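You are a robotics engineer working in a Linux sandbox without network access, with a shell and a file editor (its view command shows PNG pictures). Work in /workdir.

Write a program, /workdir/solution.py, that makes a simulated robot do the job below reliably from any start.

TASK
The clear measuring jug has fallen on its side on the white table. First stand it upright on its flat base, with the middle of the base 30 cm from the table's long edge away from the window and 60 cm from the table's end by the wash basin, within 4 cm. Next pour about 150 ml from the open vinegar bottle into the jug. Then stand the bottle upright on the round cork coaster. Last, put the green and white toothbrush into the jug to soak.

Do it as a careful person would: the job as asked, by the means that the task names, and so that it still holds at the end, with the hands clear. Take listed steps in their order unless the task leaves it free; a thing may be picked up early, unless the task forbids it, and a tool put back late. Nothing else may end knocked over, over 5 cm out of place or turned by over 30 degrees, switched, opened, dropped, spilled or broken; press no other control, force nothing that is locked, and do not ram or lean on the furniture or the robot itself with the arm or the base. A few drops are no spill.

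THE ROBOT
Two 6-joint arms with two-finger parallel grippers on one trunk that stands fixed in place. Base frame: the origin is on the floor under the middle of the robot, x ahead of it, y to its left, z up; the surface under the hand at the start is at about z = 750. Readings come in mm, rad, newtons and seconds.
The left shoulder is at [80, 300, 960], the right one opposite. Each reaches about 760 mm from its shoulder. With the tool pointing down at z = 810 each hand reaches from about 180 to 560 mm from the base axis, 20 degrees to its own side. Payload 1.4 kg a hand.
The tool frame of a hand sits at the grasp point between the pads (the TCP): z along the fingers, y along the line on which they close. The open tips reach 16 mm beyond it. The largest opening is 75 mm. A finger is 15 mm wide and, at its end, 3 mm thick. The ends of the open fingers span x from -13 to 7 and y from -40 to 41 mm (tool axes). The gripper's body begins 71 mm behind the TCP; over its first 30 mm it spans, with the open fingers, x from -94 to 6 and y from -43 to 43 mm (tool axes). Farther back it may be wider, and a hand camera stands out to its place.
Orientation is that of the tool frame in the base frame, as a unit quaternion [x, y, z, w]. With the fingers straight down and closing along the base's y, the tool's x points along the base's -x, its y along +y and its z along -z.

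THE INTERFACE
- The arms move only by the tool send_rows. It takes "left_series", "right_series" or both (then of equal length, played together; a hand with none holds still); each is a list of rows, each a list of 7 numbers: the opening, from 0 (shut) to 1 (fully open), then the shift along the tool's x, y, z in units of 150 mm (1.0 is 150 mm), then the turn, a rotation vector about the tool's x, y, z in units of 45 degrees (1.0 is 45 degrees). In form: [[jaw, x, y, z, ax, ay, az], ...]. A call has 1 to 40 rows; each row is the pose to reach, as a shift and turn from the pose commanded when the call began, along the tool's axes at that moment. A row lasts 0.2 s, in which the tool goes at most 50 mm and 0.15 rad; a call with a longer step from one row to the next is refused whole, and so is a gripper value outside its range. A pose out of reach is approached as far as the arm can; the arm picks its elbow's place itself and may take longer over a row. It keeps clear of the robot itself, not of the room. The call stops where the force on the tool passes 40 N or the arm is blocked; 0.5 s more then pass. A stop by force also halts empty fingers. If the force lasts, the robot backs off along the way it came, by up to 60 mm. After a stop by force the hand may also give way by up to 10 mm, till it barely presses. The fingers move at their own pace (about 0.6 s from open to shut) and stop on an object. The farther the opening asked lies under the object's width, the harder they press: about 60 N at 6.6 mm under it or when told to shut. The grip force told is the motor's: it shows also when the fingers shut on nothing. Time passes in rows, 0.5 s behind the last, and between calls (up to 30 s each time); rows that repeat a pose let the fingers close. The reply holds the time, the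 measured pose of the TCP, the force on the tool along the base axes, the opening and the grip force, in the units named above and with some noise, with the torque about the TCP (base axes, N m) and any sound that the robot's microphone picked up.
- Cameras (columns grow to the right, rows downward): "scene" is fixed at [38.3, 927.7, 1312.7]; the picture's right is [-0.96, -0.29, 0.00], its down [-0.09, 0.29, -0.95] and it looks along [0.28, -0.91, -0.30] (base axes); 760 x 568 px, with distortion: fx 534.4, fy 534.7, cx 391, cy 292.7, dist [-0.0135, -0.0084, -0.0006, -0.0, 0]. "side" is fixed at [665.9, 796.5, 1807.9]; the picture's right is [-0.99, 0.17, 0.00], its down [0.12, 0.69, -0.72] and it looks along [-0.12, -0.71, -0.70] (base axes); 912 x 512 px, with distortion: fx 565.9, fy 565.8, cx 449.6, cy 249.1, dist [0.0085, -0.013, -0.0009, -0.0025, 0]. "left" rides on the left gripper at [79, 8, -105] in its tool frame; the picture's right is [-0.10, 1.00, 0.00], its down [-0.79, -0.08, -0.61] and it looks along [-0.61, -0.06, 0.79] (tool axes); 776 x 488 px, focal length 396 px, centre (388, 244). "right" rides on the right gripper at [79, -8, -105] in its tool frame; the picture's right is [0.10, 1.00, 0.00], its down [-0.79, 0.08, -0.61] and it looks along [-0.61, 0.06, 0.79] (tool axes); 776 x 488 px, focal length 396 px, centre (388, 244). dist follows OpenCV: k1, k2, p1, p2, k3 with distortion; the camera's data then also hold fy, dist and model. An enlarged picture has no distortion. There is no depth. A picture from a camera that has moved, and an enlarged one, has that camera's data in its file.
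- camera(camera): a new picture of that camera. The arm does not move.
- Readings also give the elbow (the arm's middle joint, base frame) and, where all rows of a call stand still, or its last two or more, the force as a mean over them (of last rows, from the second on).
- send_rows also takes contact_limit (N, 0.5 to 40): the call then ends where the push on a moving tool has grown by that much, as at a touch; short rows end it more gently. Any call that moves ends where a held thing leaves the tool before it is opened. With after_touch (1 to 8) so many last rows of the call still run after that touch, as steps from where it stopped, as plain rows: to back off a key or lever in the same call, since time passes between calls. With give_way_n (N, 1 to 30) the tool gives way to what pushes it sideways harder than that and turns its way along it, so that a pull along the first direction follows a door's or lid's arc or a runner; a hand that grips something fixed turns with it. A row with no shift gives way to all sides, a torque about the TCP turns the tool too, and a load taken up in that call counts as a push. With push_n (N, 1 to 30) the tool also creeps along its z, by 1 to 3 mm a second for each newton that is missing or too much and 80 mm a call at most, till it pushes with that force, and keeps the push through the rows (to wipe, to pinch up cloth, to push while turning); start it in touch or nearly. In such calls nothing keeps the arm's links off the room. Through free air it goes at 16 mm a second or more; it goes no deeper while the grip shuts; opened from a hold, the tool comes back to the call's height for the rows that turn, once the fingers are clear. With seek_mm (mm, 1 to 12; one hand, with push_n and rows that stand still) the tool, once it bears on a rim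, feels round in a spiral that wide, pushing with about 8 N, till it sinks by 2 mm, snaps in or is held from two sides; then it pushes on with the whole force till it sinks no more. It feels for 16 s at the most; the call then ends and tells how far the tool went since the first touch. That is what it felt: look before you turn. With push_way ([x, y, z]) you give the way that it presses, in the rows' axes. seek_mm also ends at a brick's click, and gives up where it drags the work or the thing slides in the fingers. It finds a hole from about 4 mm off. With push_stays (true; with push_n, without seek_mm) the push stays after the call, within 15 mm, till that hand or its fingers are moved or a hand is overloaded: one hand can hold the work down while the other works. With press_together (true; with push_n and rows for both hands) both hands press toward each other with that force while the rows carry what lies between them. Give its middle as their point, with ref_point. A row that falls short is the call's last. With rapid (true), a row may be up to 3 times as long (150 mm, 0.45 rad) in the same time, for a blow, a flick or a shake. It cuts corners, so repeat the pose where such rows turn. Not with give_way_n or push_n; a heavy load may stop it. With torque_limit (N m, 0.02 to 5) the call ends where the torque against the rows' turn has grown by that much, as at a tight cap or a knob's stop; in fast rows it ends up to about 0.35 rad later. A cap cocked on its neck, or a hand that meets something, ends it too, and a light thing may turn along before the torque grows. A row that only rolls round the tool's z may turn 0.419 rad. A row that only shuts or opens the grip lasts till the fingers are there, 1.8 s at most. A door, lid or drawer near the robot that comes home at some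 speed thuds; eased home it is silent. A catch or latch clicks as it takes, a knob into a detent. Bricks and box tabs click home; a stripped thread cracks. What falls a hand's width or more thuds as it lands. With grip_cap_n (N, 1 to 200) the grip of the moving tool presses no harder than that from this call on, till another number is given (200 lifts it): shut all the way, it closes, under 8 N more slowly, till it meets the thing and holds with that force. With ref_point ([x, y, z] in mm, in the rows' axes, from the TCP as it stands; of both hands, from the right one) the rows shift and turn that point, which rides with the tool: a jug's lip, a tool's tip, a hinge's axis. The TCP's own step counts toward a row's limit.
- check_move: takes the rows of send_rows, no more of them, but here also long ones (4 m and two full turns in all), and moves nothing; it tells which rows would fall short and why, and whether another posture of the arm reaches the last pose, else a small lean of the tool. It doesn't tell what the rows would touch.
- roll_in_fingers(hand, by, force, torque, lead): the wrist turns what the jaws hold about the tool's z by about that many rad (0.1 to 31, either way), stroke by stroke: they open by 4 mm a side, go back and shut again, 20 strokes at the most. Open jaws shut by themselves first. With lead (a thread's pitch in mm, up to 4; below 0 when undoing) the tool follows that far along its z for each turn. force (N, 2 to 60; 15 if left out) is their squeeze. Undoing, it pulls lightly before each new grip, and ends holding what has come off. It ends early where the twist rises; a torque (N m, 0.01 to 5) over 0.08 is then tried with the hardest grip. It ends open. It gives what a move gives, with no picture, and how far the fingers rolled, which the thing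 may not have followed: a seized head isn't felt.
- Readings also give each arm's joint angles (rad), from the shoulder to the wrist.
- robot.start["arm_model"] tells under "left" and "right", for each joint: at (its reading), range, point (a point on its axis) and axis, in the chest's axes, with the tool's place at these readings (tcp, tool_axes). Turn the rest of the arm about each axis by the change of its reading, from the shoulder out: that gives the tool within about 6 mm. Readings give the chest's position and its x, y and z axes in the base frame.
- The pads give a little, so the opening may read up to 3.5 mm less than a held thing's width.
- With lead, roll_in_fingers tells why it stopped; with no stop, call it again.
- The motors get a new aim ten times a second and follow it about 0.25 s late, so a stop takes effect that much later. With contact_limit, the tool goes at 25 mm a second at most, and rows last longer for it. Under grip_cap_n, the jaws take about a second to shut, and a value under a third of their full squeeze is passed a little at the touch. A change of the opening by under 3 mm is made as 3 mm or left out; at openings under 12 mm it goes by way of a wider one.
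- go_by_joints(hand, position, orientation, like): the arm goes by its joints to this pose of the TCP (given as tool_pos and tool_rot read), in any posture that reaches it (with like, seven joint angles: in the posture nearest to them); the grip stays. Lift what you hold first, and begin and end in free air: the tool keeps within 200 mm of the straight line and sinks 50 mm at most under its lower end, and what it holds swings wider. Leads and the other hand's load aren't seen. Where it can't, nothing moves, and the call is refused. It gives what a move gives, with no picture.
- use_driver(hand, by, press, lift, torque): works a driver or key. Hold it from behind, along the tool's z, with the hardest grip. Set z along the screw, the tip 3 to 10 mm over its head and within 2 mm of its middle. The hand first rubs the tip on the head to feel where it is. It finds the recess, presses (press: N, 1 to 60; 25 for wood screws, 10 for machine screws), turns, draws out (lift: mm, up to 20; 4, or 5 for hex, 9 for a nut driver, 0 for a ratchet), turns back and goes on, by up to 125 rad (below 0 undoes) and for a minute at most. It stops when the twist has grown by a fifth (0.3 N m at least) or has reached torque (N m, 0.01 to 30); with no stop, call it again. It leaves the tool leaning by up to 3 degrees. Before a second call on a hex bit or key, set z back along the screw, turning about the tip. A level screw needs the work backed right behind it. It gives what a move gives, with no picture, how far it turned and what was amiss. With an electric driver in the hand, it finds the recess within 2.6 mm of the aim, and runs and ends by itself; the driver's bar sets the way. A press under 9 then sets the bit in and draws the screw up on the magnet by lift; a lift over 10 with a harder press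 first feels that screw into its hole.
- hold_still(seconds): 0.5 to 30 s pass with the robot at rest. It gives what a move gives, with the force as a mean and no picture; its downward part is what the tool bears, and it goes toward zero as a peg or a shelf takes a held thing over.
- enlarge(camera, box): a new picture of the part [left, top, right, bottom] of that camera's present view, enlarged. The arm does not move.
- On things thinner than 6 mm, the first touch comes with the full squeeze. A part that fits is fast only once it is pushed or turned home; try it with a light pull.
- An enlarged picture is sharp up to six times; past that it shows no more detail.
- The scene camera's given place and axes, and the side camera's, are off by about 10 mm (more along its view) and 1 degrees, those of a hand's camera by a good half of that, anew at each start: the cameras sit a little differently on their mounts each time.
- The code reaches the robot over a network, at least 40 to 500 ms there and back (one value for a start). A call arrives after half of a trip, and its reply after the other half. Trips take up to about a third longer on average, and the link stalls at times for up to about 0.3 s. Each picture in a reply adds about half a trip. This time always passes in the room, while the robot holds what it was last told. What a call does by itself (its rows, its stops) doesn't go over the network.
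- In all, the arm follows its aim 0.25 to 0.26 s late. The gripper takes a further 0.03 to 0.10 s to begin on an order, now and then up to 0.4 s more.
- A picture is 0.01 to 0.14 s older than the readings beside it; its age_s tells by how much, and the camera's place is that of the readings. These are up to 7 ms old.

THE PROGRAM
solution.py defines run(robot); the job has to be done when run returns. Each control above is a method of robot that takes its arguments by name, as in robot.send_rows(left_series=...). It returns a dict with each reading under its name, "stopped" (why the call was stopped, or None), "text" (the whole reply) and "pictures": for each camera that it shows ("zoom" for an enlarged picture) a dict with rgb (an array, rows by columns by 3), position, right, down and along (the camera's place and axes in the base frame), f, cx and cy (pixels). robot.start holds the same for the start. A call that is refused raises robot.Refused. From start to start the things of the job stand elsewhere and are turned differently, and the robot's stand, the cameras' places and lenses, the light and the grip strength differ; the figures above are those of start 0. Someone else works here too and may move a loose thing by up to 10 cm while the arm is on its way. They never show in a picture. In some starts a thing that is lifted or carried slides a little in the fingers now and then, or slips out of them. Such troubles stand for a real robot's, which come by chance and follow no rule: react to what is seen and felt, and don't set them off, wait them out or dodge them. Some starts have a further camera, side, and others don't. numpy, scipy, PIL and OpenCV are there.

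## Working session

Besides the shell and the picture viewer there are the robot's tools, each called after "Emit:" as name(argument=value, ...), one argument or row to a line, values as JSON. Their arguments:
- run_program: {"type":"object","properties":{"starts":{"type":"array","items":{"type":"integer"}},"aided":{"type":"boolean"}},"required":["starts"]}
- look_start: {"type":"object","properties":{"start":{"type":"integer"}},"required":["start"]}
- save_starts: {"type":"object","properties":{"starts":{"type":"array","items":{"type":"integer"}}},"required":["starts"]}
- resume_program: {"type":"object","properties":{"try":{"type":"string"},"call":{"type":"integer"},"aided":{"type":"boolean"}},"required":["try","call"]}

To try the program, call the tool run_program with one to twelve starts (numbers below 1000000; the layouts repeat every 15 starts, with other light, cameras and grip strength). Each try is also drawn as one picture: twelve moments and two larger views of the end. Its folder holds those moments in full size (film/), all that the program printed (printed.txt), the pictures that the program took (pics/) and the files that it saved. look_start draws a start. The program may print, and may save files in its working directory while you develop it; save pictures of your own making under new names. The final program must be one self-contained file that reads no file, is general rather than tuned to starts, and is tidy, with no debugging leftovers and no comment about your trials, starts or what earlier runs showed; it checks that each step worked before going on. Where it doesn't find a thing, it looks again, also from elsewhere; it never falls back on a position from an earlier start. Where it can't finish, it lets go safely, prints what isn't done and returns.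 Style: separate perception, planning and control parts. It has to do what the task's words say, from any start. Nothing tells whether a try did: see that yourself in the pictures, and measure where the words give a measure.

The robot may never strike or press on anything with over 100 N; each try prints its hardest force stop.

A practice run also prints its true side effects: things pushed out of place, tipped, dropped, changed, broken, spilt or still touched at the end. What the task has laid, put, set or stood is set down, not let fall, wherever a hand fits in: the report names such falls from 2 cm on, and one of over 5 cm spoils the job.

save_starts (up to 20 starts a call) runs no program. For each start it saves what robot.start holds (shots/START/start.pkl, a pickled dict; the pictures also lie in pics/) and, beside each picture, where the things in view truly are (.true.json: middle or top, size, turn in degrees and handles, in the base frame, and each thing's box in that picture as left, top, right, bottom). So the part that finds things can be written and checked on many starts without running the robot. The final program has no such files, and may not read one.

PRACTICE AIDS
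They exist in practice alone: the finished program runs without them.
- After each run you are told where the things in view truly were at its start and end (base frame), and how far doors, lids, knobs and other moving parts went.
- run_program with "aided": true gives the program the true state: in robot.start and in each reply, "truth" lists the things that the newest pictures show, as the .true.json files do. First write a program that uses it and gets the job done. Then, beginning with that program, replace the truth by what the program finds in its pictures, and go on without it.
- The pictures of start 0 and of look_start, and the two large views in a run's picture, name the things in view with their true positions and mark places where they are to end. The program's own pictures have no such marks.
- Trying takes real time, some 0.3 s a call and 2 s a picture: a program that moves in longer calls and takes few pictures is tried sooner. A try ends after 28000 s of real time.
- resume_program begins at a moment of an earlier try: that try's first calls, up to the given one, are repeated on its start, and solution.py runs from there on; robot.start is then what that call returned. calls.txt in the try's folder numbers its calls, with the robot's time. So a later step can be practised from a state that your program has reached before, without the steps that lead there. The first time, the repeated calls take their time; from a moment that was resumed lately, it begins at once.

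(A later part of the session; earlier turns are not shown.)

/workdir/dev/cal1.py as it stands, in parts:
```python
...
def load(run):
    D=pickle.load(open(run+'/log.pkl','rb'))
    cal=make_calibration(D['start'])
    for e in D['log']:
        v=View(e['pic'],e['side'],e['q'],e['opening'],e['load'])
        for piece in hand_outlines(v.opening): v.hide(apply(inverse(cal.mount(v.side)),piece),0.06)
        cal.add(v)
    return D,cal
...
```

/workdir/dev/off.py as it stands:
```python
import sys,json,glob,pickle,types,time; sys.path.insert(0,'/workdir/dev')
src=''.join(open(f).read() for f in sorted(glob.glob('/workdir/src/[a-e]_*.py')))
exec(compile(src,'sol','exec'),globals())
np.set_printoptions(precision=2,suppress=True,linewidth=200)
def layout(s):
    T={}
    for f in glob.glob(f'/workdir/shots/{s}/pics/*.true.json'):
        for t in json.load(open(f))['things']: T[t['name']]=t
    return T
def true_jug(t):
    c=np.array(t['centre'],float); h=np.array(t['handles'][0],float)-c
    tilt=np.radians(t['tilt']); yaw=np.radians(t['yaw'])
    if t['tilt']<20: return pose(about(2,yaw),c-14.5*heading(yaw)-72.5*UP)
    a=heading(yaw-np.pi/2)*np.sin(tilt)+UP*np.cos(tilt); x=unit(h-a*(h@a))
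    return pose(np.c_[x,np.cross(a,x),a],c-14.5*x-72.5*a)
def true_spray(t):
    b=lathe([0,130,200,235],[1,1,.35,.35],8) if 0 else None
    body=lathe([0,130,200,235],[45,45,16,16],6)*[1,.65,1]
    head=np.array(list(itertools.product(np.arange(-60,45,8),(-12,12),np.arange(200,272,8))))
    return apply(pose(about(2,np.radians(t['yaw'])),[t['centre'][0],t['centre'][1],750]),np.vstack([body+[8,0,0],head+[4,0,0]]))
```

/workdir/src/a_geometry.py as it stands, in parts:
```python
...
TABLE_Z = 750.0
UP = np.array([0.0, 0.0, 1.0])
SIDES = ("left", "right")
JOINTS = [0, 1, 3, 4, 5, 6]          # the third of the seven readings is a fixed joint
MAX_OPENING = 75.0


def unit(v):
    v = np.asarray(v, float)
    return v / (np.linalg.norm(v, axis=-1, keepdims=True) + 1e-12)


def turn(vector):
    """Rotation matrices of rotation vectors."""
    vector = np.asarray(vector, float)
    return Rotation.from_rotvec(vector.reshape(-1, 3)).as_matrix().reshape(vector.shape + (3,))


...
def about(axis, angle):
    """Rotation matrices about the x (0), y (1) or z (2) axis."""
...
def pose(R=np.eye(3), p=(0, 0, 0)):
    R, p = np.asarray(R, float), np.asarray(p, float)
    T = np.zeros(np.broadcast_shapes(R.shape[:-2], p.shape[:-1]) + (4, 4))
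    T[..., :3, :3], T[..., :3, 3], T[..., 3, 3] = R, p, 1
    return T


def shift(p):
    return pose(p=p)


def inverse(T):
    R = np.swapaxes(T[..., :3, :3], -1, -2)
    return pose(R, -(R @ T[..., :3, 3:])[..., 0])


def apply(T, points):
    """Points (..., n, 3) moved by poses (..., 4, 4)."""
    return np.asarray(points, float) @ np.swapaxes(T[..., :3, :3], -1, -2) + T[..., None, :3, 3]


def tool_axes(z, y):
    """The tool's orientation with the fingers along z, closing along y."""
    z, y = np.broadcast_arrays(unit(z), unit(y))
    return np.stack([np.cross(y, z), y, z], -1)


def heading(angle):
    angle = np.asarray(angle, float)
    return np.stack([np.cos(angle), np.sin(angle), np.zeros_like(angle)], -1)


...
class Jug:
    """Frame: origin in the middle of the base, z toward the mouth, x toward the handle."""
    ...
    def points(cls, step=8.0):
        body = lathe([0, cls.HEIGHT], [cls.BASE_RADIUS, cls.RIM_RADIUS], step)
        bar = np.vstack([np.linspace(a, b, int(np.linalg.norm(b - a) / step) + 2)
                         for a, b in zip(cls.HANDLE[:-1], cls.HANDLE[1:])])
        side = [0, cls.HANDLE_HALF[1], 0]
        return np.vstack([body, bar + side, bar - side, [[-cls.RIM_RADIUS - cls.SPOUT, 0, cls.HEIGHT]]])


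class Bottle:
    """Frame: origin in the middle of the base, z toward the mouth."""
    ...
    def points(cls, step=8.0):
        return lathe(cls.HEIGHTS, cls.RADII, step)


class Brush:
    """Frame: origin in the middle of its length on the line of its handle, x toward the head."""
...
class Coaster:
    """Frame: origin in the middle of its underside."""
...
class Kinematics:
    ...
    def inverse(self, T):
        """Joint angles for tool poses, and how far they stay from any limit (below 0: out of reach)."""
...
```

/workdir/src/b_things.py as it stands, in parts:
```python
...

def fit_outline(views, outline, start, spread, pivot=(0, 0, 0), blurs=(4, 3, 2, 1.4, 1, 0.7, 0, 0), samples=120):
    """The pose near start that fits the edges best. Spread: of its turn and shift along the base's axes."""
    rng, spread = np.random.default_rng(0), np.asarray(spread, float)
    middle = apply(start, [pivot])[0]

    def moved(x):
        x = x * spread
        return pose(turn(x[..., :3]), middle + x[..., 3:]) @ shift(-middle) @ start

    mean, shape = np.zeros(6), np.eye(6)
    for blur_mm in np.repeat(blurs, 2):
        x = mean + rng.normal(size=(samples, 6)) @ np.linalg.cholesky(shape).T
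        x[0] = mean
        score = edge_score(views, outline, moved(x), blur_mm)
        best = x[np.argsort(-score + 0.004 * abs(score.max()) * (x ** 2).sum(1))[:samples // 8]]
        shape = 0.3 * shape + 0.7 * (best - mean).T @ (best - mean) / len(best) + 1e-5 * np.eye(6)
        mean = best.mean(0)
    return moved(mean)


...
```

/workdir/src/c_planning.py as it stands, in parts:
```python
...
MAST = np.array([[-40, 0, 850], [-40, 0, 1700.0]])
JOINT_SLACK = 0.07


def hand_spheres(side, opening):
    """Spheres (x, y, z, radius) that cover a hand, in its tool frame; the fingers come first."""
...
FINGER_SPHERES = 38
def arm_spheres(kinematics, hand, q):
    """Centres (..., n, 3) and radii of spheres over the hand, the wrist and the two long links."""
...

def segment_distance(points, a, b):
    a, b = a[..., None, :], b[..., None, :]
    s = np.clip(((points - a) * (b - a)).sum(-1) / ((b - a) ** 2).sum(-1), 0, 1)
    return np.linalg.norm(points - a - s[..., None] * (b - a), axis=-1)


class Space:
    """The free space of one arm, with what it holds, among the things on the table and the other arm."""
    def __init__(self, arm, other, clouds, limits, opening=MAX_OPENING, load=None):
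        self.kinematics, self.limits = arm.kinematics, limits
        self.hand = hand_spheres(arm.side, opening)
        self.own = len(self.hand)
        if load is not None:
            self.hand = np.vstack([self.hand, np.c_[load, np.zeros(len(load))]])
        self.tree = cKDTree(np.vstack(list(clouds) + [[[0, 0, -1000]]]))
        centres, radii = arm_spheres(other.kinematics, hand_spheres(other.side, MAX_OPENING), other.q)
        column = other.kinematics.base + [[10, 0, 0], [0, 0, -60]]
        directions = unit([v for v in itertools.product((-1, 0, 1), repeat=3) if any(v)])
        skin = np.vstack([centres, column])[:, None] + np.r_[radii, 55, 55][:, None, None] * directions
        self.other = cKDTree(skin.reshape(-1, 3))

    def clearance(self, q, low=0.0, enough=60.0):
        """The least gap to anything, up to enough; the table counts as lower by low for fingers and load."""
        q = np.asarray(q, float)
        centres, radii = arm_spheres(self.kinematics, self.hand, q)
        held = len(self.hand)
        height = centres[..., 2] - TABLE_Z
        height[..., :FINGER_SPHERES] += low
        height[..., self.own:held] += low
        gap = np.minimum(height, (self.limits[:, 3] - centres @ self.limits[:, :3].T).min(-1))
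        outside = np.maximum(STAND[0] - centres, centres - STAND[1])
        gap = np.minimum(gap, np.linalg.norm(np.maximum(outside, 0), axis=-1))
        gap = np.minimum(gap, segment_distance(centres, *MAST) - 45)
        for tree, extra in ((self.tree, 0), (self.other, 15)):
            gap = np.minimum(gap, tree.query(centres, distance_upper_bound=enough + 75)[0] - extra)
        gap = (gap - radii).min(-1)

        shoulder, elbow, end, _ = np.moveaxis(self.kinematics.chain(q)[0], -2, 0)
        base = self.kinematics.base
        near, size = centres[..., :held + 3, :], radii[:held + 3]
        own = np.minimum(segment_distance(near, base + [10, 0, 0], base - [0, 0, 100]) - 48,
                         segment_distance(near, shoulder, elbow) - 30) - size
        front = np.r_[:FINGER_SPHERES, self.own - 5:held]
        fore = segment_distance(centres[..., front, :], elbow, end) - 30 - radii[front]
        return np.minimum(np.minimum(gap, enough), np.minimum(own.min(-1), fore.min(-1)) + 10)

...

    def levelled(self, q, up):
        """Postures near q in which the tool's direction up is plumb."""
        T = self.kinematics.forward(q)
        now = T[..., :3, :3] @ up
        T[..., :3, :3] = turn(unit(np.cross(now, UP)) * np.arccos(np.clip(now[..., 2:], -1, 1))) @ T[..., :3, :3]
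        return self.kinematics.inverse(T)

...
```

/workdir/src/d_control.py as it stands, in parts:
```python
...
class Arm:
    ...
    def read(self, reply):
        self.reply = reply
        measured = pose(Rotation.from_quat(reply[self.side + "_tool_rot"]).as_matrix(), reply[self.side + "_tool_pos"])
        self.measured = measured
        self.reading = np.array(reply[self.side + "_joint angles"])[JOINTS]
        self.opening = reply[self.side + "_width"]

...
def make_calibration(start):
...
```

```bash
cd /workdir && python3 - <<'E'
s=open('/workdir/src/b_things.py').read()
s=s.replace('''def fit_outline(views, outline, start, spread, pivot=(0, 0, 0), blurs=(4, 3, 2, 1.4, 1, 0.7, 0, 0), samples=120):
    """The pose near start that fits the edges best. Spread: of its turn and shift along the base's axes."""
    rng, spread = np.random.default_rng(0), np.asarray(spread, float)
''','''def fit_outline(views, outline, start, spread, pivot, blurs=(4, 3, 2, 1.4, 1, 0.7, 0, 0), axes=np.eye(3)):
    """The pose near start that fits the edges best. Spread: of its turn about the pivot and its shift, along the axes."""
    rng, spread, samples = np.random.default_rng(0), np.asarray(spread, float), 120
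''').replace("return pose(turn(x[..., :3]), middle + x[..., 3:]) @","return pose(turn(x[..., :3] @ axes.T), middle + x[..., 3:] @ axes.T) @")
open('/workdir/src/b_things.py','w').write(s)
s=open('/workdir/src/c_planning.py').read()
s=s.replace('''def segment_distance(''','''def skin(centres, radii):
    """Points on the surfaces of spheres."""
    directions = unit([v for v in itertools.product((-1, 0, 1), repeat=3) if any(v)])
    return (centres[..., None, :] + radii[:, None, None] * directions).reshape(-1, 3)


def segment_distance(''')
s=s.replace('''        directions = unit([v for v in itertools.product((-1, 0, 1), repeat=3) if any(v)])
        skin = np.vstack([centres, column])[:, None] + np.r_[radii, 55, 55][:, None, None] * directions
        self.other = cKDTree(skin.reshape(-1, 3))
''','''        self.other = cKDTree(skin(np.vstack([centres, column]), np.r_[radii, 55, 55]))
''')
s=s.replace('''    def levelled(self''','''    def rate(self, poses, low=0.0, wanted=30.0):
        """How easily the tool goes through each series of poses (..., n, 4, 4): 1 is with ease, below 0 not at all."""
        q, slack = self.kinematics.inverse(poses)
        slack = slack.min(-1) - JOINT_SLACK
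        smooth = np.abs(np.diff(q, axis=-2)).max((-1, -2)) < 0.45
        rating = np.where(smooth, np.minimum(slack / 0.3, 1), -1.0)
        rating = np.minimum(rating, np.sin(q[..., 4]).min(-1) / 0.35)
        for part in np.array_split(np.flatnonzero(rating > 0), 1 + rating.size // 400):
            if len(part):
                gap = self.clearance(q.reshape(-1, *q.shape[-2:])[part], low, wanted).min(-1)
                rating.flat[part] = np.minimum(rating.flat[part], (gap - 4) / (wanted - 4))
        return rating

    def levelled(self''')
s=s.replace("        height = centres[..., 2] - TABLE_Z\n","        height = centres[..., 2] - TABLE_Z - CLUTTER\n")
s=s.replace("JOINT_SLACK = 0.07\n","JOINT_SLACK = 0.07\nCLUTTER = 8.0                                                   # added to the table, for the low things on it\nPARKED = np.array([0, -0.3, 1.3, 1.3, np.pi / 2, 0])\n")
open('/workdir/src/c_planning.py','w').write(s)
E
cat > src/c_plans.py <<'E'
class Scene:
    """Where the table and the things on it were last seen."""
    SHAPES = {"jug": Jug, "bottle": Bottle, "brush": Brush, "sprayer": Sprayer}

    def __init__(self):
        self.corner, self.poses = None, {}

    def __getitem__(self, name):
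        return self.poses.get(name)

    def __setitem__(self, name, T):
        self.poses[name] = T

    @property
    def jug_place(self):
        return apply(self.corner, [[FROM_LONG_EDGE, -FROM_END, 0]])[0]

    def clouds(self, without=()):
        return [apply(T, self.SHAPES[name].points()) for name, T in self.poses.items()
                if T is not None and name in self.SHAPES and name not in without]

    def limits(self):
        """Half spaces that keep the arms off the dispenser, the basin and the wall."""
        if self.corner is None:
            return np.array([[1, 0, 0, 660], [0, 1, 0, 800], [0, -1, 0, 560.0]])
        across, along, corner = self.corner[:3, 0], self.corner[:3, 1], self.corner[:3, 3]
        return np.array([[*across, across @ corner + 510], [*along, along @ corner + 150], [*-along, 1250 - along @ corner]])


def backed(poses, lengths):
    """Tool poses (..., 4, 4) drawn back along the fingers by each of the lengths: (..., n, 4, 4)."""
    return poses[..., None, :, :] @ shift(-np.outer(lengths, UP))


def raised(poses, heights):
    return shift(np.outer(heights, UP)) @ poses[..., None, :, :]


def gap_to(clouds, points):
    """The least distance from each set of points (..., n, 3) to the clouds, up to 100."""
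    tree = cKDTree(np.vstack(list(clouds) + [[[0, 0, -1000]]]))
    return np.minimum(tree.query(points, distance_upper_bound=100)[0].min(-1), 100)


def fits_hand(grasps, shape, opening, least):
    """Which grasps (tool poses in the thing's frame) let the open hand come in without touching the thing."""
    hand, tree = hand_spheres("left", opening), cKDTree(shape.points(4.0))
    gap = tree.query(apply(backed(grasps, (0, 15, 30)), hand[:, :3]))[0] - hand[:, 3]
    return (gap[..., :FINGER_SPHERES].min((1, 2)) > least) & (gap[..., FINGER_SPHERES:].min((1, 2)) > 7)


class Handling:
    """How a thing is taken: the opening, from how far the hand comes, and the opening's range once it is held."""

    def __init__(self, opening, standoffs, held, mass, low):
        self.opening, self.standoffs, self.held, self.mass, self.low = opening, standoffs, held, mass, low


HANDLING = {"jug": Handling(38.0, (80, 34), (-1, 9), 0.12, 25.0),
            "bottle": Handling(MAX_OPENING, (85, 52), (58, 70), 0.7, 25.0),
            "brush": Handling(44.0, (90, 35), (4, 18), 0.0, 60.0)}


def jug_grasps():
    """Pinches of the wall at the rim, clear of handle and spout, with the fingers slanted along the rim."""
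    grasps = np.array([pose(tool_axes(-UP, way * heading(place)) @ about(1, -slant), heading(place) * 58 + [0, 0, 134])
                       for place in np.radians(np.r_[45:136:15, -135:-44:15]) for way in (1, -1)
                       for slant in np.radians([0, 20, 35, 45, 55])])
    return grasps[fits_hand(grasps, Jug, HANDLING["jug"].opening, 1.5)]


def bottle_grasps():
    """Grips round the body from the side, the fingers along x and a little downward."""
    grasps = np.array([pose(about(1, dip) @ tool_axes([1, 0, 0], [0, way, 0]), [0, 0, height]) @ shift([0, 0, 4])
                       for way in (1, -1) for height in (95, 110) for dip in np.radians([8, 16, 24, 32])])
    return grasps[fits_hand(grasps, Bottle, MAX_OPENING, 1.0)]


def brush_grasps():
    """Grips across the handle near its end, the fingers slanted toward the head."""
    grasps = []
    for x, way, slant in itertools.product((-72, -62), (1, -1), np.radians([20, 30, 38])):
        R = about(1, -slant) @ tool_axes(-UP, [0, way, 0])
        lowest = (np.array([[-9, 0, 13], [0, 0, 16], [7, 0, 16]]) @ R[2]).min()
        grasps.append(pose(R, np.array([x, 0, 0]) - R[:, 2] * (lowest + Brush.AXIS_Z - 1.5) / R[2, 2]))
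    return np.array(grasps)


def rate_pick(space, name, tools):
    way = np.concatenate([backed(tools, np.linspace(HANDLING[name].standoffs[0], 0, 4)), raised(tools, (25, 50))], -3)
    return space.rate(way, HANDLING[name].low)


def rate_place(space, name, tools):
    way = np.concatenate([raised(tools, (50, 25)), backed(tools, np.linspace(0, HANDLING[name].standoffs[0], 4))], -3)
    return space.rate(way, HANDLING[name].low)


def ranked(rating, count):
    """Index tuples of the best ratings above zero."""
    order = np.argsort(-rating, axis=None)[:count]
    return [np.unravel_index(k, rating.shape) for k in order if rating.flat[k] > 0]


def joint_rating(*ratings):
    """Mostly the worst of the ratings; the others decide between equals."""
    ratings = np.broadcast_arrays(*ratings)
    return np.min(ratings, axis=0) * (1 + 0.3 * np.mean(np.clip(ratings, 0, 1), axis=0))


def jug_goals(scene):
    """The jug's poses at its place, and how well each leaves room round it; the handle should not face the bottle."""
    goals = pose(about(2, np.radians(np.arange(0, 360, 10))), scene.jug_place)
    room = (gap_to(scene.clouds(without=("jug", "brush")), apply(goals, Jug.points(15))) - 8) / 35
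    return goals, np.minimum(room, 1.0 - 0.35 * np.maximum(0, goals[:, :3, 0] @ unit([-0.5, 1, 0])))


def plan_jug(space, scene):
    """Options (rating, grasp, goal), best first, for taking the jug to its place."""
    grasps, (goals, room) = jug_grasps(), jug_goals(scene)
    pick = rate_pick(space, "jug", scene["jug"] @ grasps)
    grasps, pick = grasps[pick > 0], pick[pick > 0]
    rating = joint_rating(pick[:, None], rate_place(space, "jug", goals @ grasps[:, None]), room)
    return [(rating[k, m], grasps[k], goals[m]) for k, m in ranked(rating, 6)]


def spun(T, step=10):
    return T @ pose(about(2, np.radians(np.arange(0, 360, step))))


class Pour:
    """The bottle's poses as it tips toward a heading with its lip over the jug."""
    TILTS = np.radians(np.arange(0, 111, 5))
    LIP = np.array([Bottle.LIP_RADIUS, 0, Bottle.HEIGHT])
    SHORT = np.interp(np.degrees(TILTS), [0, 15, 45, 110], [110, 95, 18, 18])      # of the jug's middle

    def __init__(self, way, spin):
        self.way, self.spin = way, spin
        body = (Bottle.points(6.0) - self.LIP) @ np.swapaxes(about(1, self.TILTS), 1, 2)
        over = np.hypot(body[..., 0] - self.SHORT[:, None], body[..., 1]) < Jug.RIM_RADIUS + 22
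        heights = (np.where(over, Jug.HEIGHT + 12, 45) - body[..., 2]).max(1)
        self.heights = np.maximum(np.maximum.accumulate(heights[::-1])[::-1], Jug.HEIGHT + 28)

    def poses(self, jug, tilt):
        """Bottle poses; the tilts run along the last axis, before it are the axes of way and spin."""
        way, spin = (np.asarray(a)[..., None] for a in (self.way, self.spin))
        lip = jug[:3, 3] - np.interp(tilt, self.TILTS, self.SHORT)[:, None] * heading(way)
        lip = lip + np.interp(tilt, self.TILTS, self.heights)[:, None] * UP
        return pose(about(2, way) @ about(1, tilt), lip) @ shift(-self.LIP) @ pose(about(2, spin))


def plan_pour(space, scene, grasp):
    """Options (rating, pour), best first; the fingers point about across the way that the bottle tips."""
    ways, spins = np.radians(np.arange(0, 360, 15)), np.radians([-110, -90, -70, 70, 90, 110])
    facing = np.arctan2(grasp[1, 2], grasp[0, 2])
    bottles = Pour(ways[:, None], spins - facing).poses(scene["jug"], np.radians(np.arange(0, 101, 10)))
    room = gap_to(scene.clouds(without=("bottle", "jug")) + [apply(scene["jug"], Jug.HANDLE)],
                  apply(bottles[:, 0], Bottle.points(20))).min(-1)
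    rating = joint_rating(space.rate(bottles @ grasp), (room[:, None] - 12) / 25, 1 - 0.3 * np.abs(np.cos(spins)))
    return [(rating[k, m], Pour(ways[k], spins[m] - facing)) for k, m in ranked(rating, 8)]


def plan_set_down(space, name, goals, grasp, room=1.0):
    """Options (rating, goal), best first."""
    rating = joint_rating(rate_place(space, name, goals @ grasp), room)
    return [(rating[k], goals[k]) for k, in ranked(rating, 8)]


def coaster_goals(scene):
    return spun(shift(scene["coaster"][:3, 3] + Coaster.HEIGHT * UP))


def plan_bottle(space, scene, pouring):
    """Options (rating, grasp, None), best first, for a grasp that serves for the pour and for the coaster."""
    options = []
    for grasp in bottle_grasps():
        later = [plan_set_down(space, "bottle", coaster_goals(scene), grasp)]
        later += [plan_pour(space, scene, grasp)] if pouring else []
        if all(later):
            grasps = spun(np.eye(4)) @ grasp
            upright = 1.0 if grasp[2, 0] < 0 else 0.5
            rating = joint_rating(rate_pick(space, "bottle", scene["bottle"] @ grasps), upright,
                                  *[min(option[0][0], 1.0) for option in later])
            options += [(rating[k], grasps[k], None) for k, in ranked(rating, 3)]
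    return sorted(options, key=lambda option: -option[0])[:8]


def brush_goals(scene):
    """Poses of the brush with its head on the jug's floor and its handle leaning toward the far rim."""
    ways, leans, spins = np.meshgrid(np.radians(np.arange(0, 360, 20)), np.radians([12, 18, 24]),
                                     np.radians(np.arange(0, 360, 30)), indexing="ij")
    R = about(2, ways) @ about(1, np.pi / 2 - leans) @ about(0, spins)
    head = scene["jug"][:3, 3] + heading(ways) * 30 + (Jug.FLOOR + 4) * UP
    spout = np.abs(heading(ways) @ scene["jug"][:3, 0])
    return (pose(R, head) @ shift([-Brush.HALF, 0, 0])).reshape(-1, 4, 4), (1 - 1.2 * (0.42 - leans) - 0.05 * spout).ravel()


def plan_dip(space, scene, grasp):
    """Options (rating, goal), best first, for lowering the brush into the jug from above its rim."""
    goals, liking = brush_goals(scene)
    tools = goals @ grasp
    way = np.concatenate([raised(tools, np.linspace(Jug.HEIGHT + 25, 0, 5)), backed(tools, (25, 50))], -3)
    rating = joint_rating(space.rate(way, wanted=16.0), liking)
    return [(rating[k], goals[k]) for k, in ranked(rating, 8)]


def plan_brush(space, scene):
    """Options (rating, grasp, None), best first, for a grasp with which the brush goes into the jug."""
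    grasps = brush_grasps()
    pick = rate_pick(space, "brush", scene["brush"] @ grasps)
    dip = [max([r for r, _ in plan_dip(space, scene, g)], default=-1) if p > 0 else -1 for g, p in zip(grasps, pick)]
    rating = joint_rating(pick, dip)
    return [(rating[k], grasps[k], None) for k, in ranked(rating, 4)]


E
python3 - <<'E'
s=open('/workdir/src/a_geometry.py').read()
s=s.replace('MAX_OPENING = 75.0\n','MAX_OPENING = 75.0\nFROM_LONG_EDGE, FROM_END, AMOUNT_ML = 300.0, 600.0, 150.0\n')
open('/workdir/src/a_geometry.py','w').write(s)
E
cat > dev/t3.py <<'E'
exec(open('/workdir/dev/off.py').read())
st=pickle.load(open('/workdir/shots/0/start.pkl','rb')); cal=make_calibration(st)
arms={s:types.SimpleNamespace(side=s,kinematics=cal.kinematics[s],q=PARKED) for s in SIDES}
def mkscene(T):
    sc=Scene(); tx,ty,_=T['white table']['top']; sc.corner=shift([tx-520,ty+740,750])
    up=lambda n,z:pose(about(2,np.radians(T[n]['yaw'])),T[n]['centre'][:2]+[z])
    sc['jug']=true_jug(T['measuring jug']); sc['bottle']=up('vinegar bottle',750); sc['coaster']=up('coaster',750); sc['brush']=up('old toothbrush',755); sc['sprayer']=up('spray bottle',750)
    return sc
def sp(sc,s,name,load=None): return Space(arms[s],arms['left' if s=='right' else 'right'],sc.clouds(without=(name,'brush')),sc.limits(),HANDLING[name].opening,load)
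deg=lambda a:int(np.round(np.degrees(a)))
if __name__=='__main__':
  print(len(jug_grasps()),len(bottle_grasps()),Pour(0,0).heights)
  for s in range(15):
    sc=mkscene(layout(s)); t=time.time(); out=[]
    o={a:plan_jug(sp(sc,a,'jug'),sc) for a in SIDES}; a=max(o,key=lambda a:o[a][0][0] if o[a] else -1); r,g,goal=o[a][0]
    out.append(f"jug {a[0]} {r:.2f} at {deg(np.arctan2(g[1,3],g[0,3]))} sl {deg(np.arccos(-g[2,2]))} yaw {deg(np.arctan2(goal[1,0],goal[0,0]))}")
    sc['jug']=goal; S=sp(sc,'left','bottle'); o=plan_bottle(S,sc,True)
    if o:
        r,g,_=o[0]; w=sc['bottle']@g; p=plan_pour(S,sc,g)[0]; c=plan_set_down(S,'bottle',coaster_goals(sc),g)[0]; cw=c[1]@g
        out.append(f"bot {r:.2f} h{g[2,3]:.0f} dip {deg(np.arcsin(-g[2,2]))} {'dn' if g[2,0]<0 else 'up'} az {deg(np.arctan2(w[1,2],w[0,2]))} pour {p[0]:.2f} way {deg(p[1].way)} set {c[0]:.2f} az {deg(np.arctan2(cw[1,2],cw[0,2]))}")
    else: out.append('bot none')
    sc['bottle']=coaster_goals(sc)[0]
    o={a:plan_brush(sp(sc,a,'brush'),sc) for a in SIDES}
    out.append('brush '+' '.join(f"{a[0]} {o[a][0][0]:.2f}" for a in o if o[a]))
    print(s,' | '.join(out),round(time.time()-t))
E
python3 dev/t3.py
```

```text
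140 12 [278.86 278.86 277.93 275.24 270.79 264.62 256.78 247.52 247.52 247.18 232.89 223.04 207.67 197.78 192.39 183.15 177.74 173.   173.   173.   173.   173.   173.  ]
0 jug l 1.30 at 75 sl 55 yaw -30 | bot none | brush r 0.09 2
1 jug l 1.30 at 90 sl 55 yaw -50 | bot 0.05 h109 dip 8 dn az -63 pour 0.04 way 225 set 0.84 az 40 | brush l 0.53 2
2 jug l 1.30 at 75 sl 55 yaw 20 | bot 0.05 h109 dip 8 dn az -47 pour 0.04 way 0 set 0.96 az -10 | brush l 0.71 r 0.33 3
3 jug l 0.97 at 45 sl 55 yaw -10 | bot 0.61 h93 dip 32 up az -91 pour 0.51 way 90 set 1.30 az -70 | brush l 0.59 r 0.32 2
4 jug l 1.22 at 75 sl 45 yaw 10 | bot 0.26 h93 dip 32 up az -70 pour 0.23 way 210 set 1.07 az -50 | brush r 1.20 3
5 jug l 1.30 at 105 sl 55 yaw -60 | bot 0.05 h109 dip 8 dn az -66 pour 0.04 way 75 set 0.63 az -40 | brush  2
6 jug l 1.29 at 75 sl 55 yaw -60 | bot 0.61 h93 dip 32 up az -58 pour 0.50 way 90 set 1.07 az -60 | brush r 0.19 2
7 jug l 1.30 at 90 sl 55 yaw 10 | bot 0.05 h109 dip 8 dn az -80 pour 0.04 way 225 set 0.96 az 30 | brush r 0.82 2
8 jug l 0.96 at 75 sl 55 yaw -60 | bot none | brush r 0.54 2
9 jug l 1.30 at 90 sl 45 yaw 10 | bot 0.05 h109 dip 8 dn az 29 pour 0.04 way 225 set 0.26 az 70 | brush  2
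10 jug l 1.22 at 75 sl 45 yaw 20 | bot 0.59 h109 dip 16 up az 52 pour 0.51 way 105 set 0.85 az 100 | brush  2
11 jug l 1.30 at 90 sl 45 yaw -40 | bot 0.05 h109 dip 8 dn az 9 pour 0.04 way 90 set 0.96 az 40 | brush r 0.56 2
12 jug l 1.30 at 75 sl 55 yaw -20 | bot 0.05 h109 dip 8 dn az 12 pour 0.04 way 210 set 0.96 az -30 | brush  2
13 jug l 1.20 at 90 sl 45 yaw -40 | bot none | brush r 0.40 2
14 jug l 1.30 at 75 sl 55 yaw 20 | bot 0.05 h109 dip 8 dn az 23 pour 0.04 way 45 set 0.82 az 60 | brush l 0.06 2
```

```bash
cd /workdir && cat > dev/t4.py <<'E'
exec(open('/workdir/dev/t3.py').read().split("if __name__")[0])
sc=mkscene(layout(1)); sc['jug']=plan_jug(sp(sc,'left','jug'),sc)[0][2]; S=sp(sc,'left','bottle')
for g in bottle_grasps():
    p=plan_pour(S,sc,g); pk=rate_pick(S,'bottle',sc['bottle']@spun(np.eye(4))@g).max()
    print(f"h{g[2,3]:.0f} dip {deg(np.arcsin(-g[2,2]))} {'dn' if g[2,0]<0 else 'up'} pick {pk:.2f}",[(round(float(r),2),deg(x.way)) for r,x in p[:3]])
g=bottle_grasps()[1]
P=Pour(np.radians(270),np.radians(90)); T=P.poses(sc['jug'],np.radians(np.arange(0,101,10)))@g
q,sl=S.kinematics.inverse(T); print(sl); c,r=arm_spheres(S.kinematics,S.hand,q); d=S.tree.query(c)[0]-r; print(d.min(1),d.argmin(1),S.clearance(q))
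E
python3 dev/t4.py
```

```text
h94 dip 8 dn pick -0.05 [(0.42, 240), (0.42, 60), (0.42, 45)]
h94 dip 16 dn pick 0.65 []
h109 dip 8 dn pick 0.40 [(0.04, 225), (0.04, 240), (0.04, 300)]
h109 dip 16 dn pick 0.99 []
h94 dip 8 up pick -1.00 []
h94 dip 16 up pick 0.36 []
h93 dip 24 up pick 0.88 []
h93 dip 32 up pick 1.00 []
h109 dip 8 up pick -1.00 []
h109 dip 16 up pick 0.58 []
h108 dip 24 up pick 1.00 []
h108 dip 32 up pick 1.00 []
[0.76 0.78 0.77 0.76 0.75 0.7  0.57 0.48 0.37 0.3  0.24]
[13.65 21.3  23.11 10.93  2.19  0.07 -7.22 -4.95 -8.63 -4.74  1.01] [14 14 15 15 15 16 17 18 18 38 18] [13.65 21.3  23.11 10.93  2.19  0.07 -7.22 -4.95 -8.63 -4.74  1.01]
```

```bash
cd /workdir && python3 - <<'E'
s=open('/workdir/src/c_plans.py').read()
a=s.index('class Pour:'); b=s.index('def plan_set_down')
s=s[:a]+'''class Pour:
    """The held bottle's poses as it tips toward a heading, its lip as low over the jug as bottle and hand allow."""
    TILTS = np.radians(np.arange(0, 111, 5))
    LIP = np.array([Bottle.LIP_RADIUS, 0, Bottle.HEIGHT])
    SHORT = np.interp(np.degrees(TILTS), [0, 15, 45, 110], [120, 100, 20, 20])     # of the jug's middle

    def __init__(self, grasp, spin, way):
        self.way, self.spin = way, spin
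        hand = hand_spheres("left", 2 * Bottle.RADIUS)
        body = np.vstack([Bottle.points(6.0), skin(apply(grasp, hand[:, :3]), hand[:, 3] + 6)]) @ about(2, spin).T
        body = (body - self.LIP) @ np.swapaxes(about(1, self.TILTS), 1, 2)
        aside = np.maximum(np.hypot(body[..., 0] - self.SHORT[:, None], body[..., 1]) - Jug.RIM_RADIUS - 8, 0)
        heights = (np.where(aside < 14, Jug.HEIGHT + np.sqrt(np.maximum(14 ** 2 - aside ** 2, 0)), 42) - body[..., 2]).max(1)
        self.heights = np.maximum(np.maximum.accumulate(heights[::-1])[::-1], Jug.HEIGHT + 28)

    def poses(self, jug, tilts):
        """Bottle poses (ways, tilts, 4, 4)."""
        way = np.asarray(self.way)[..., None]
        lip = jug[:3, 3] - np.interp(tilts, self.TILTS, self.SHORT)[:, None] * heading(way)
        lip = lip + np.interp(tilts, self.TILTS, self.heights)[:, None] * UP
        return pose(about(2, way) @ about(1, tilts), lip) @ shift(-self.LIP) @ pose(about(2, self.spin))


def plan_pour(space, scene, grasp):
    """Options (rating, pour), best first."""
    ways = np.radians(np.arange(0, 360, 15))
    spins = np.radians(np.arange(-90, 91, 22.5)) - np.arctan2(grasp[1, 2], grasp[0, 2])
    others = scene.clouds(without=("bottle", "jug")) + [apply(scene["jug"], np.vstack([Jug.HANDLE, [-72, 0, Jug.HEIGHT]]))]
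    rating = []
    for spin in spins:
        pour = Pour(grasp, spin, ways)
        bottles = pour.poses(scene["jug"], np.radians(np.arange(0, 101, 10)))
        room = gap_to(others, apply(bottles, Bottle.points(25))).min(-1)
        drop = np.interp(np.radians(70), pour.TILTS, pour.heights) - Jug.HEIGHT
        rating.append(joint_rating(space.rate(bottles @ grasp, wanted=16.0), (room - 8) / 14, min(1, 45 / drop)))
    rating = np.array(rating)
    return [(rating[k, m], Pour(grasp, spins[k], ways[m])) for k, m in ranked(rating, 8)]


'''+s[b:]
s=s.replace("np.radians([20, 30, 38])","np.radians([-15, 0, 12, 24, 36])").replace("(-72, -62), (1, -1)","(-75, -62), (1, -1)")
s=s.replace("np.radians([12, 18, 24])","np.radians([6, 15, 24])")
s=s.replace("for height in (95, 110) for dip in np.radians([8, 16, 24, 32])","for height in (92, 106) for dip in np.radians([10, 18, 25, 34])")
open('/workdir/src/c_plans.py','w').write(s)
E
sed -i 's/,Pour(0,0).heights//; s/way {deg(p\[1\].way)}/way {deg(p[1].way)} spin {deg(p[1].spin+np.arctan2(g[1,2],g[0,2]))} z {p[1].heights[14]-145:.0f}/; s/f"{a\[0\]} {o\[a\]\[0\]\[0\]:.2f}" for a in o if o\[a\]/f"{a[0]} {o[a][0][0]:.2f} {deg(np.arcsin(o[a][0][1][0,2]))}" for a in o if o[a]/' dev/t3.py; python3 dev/t3.py | cut -d'|' -f2-
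```

```text
140 12
 bot 0.63 h90 dip 34 up az -88 pour 1.30 way 255 spin 22 z 40 set 1.30 az 60 | brush l 0.81 -15 r 0.43 24 6
 bot 1.30 h105 dip 18 dn az -63 pour 1.30 way 45 spin -45 z 41 set 1.30 az -40 | brush l 0.43 36 r 1.30 -15 7
 bot 1.30 h105 dip 18 dn az -37 pour 1.30 way 45 spin -45 z 41 set 1.30 az -20 | brush l 0.76 24 r 1.30 -15 8
 bot 0.63 h90 dip 34 up az -91 pour 1.30 way 45 spin -22 z 41 set 1.30 az -70 | brush l 0.49 24 r 0.38 12 7
 bot 1.30 h105 dip 18 dn az -40 pour 1.30 way 285 spin 45 z 40 set 1.30 az 20 | brush r 1.29 24 8
 bot 1.22 h105 dip 18 dn az -66 pour 1.30 way 45 spin -45 z 41 set 1.30 az -40 | brush r 0.80 0 7
 bot 0.90 h91 dip 18 dn az 52 pour 1.30 way 45 spin -45 z 42 set 1.21 az 30 | brush r 1.30 0 7
 bot 1.30 h105 dip 18 dn az -80 pour 1.30 way 240 spin 45 z 40 set 1.30 az -40 | brush r 1.23 0 7
 bot 0.92 h105 dip 18 dn az -79 pour 1.30 way 45 spin -45 z 40 set 1.30 az -10 | brush r 0.58 24 6
 bot 1.25 h105 dip 18 dn az -41 pour 1.30 way 60 spin -45 z 41 set 0.96 az -10 | brush l 0.88 -15 r 0.86 0 6
 bot 0.63 h90 dip 34 up az -78 pour 1.30 way 75 spin -45 z 41 set 1.30 az 100 | brush  6
 bot 1.30 h105 dip 18 dn az 9 pour 1.30 way 60 spin -45 z 41 set 1.30 az 0 | brush r 1.30 0 7
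 bot 1.30 h105 dip 18 dn az -8 pour 1.30 way 45 spin -45 z 41 set 1.30 az 10 | brush r 1.30 0 5
 bot 0.96 h105 dip 18 dn az -77 pour 1.30 way 45 spin -45 z 41 set 0.90 az 50 | brush r 0.42 36 5
 bot 1.30 h105 dip 18 dn az -47 pour 1.30 way 45 spin -45 z 41 set 1.30 az 60 | brush l 0.65 -15 r 1.30 -15 6
```

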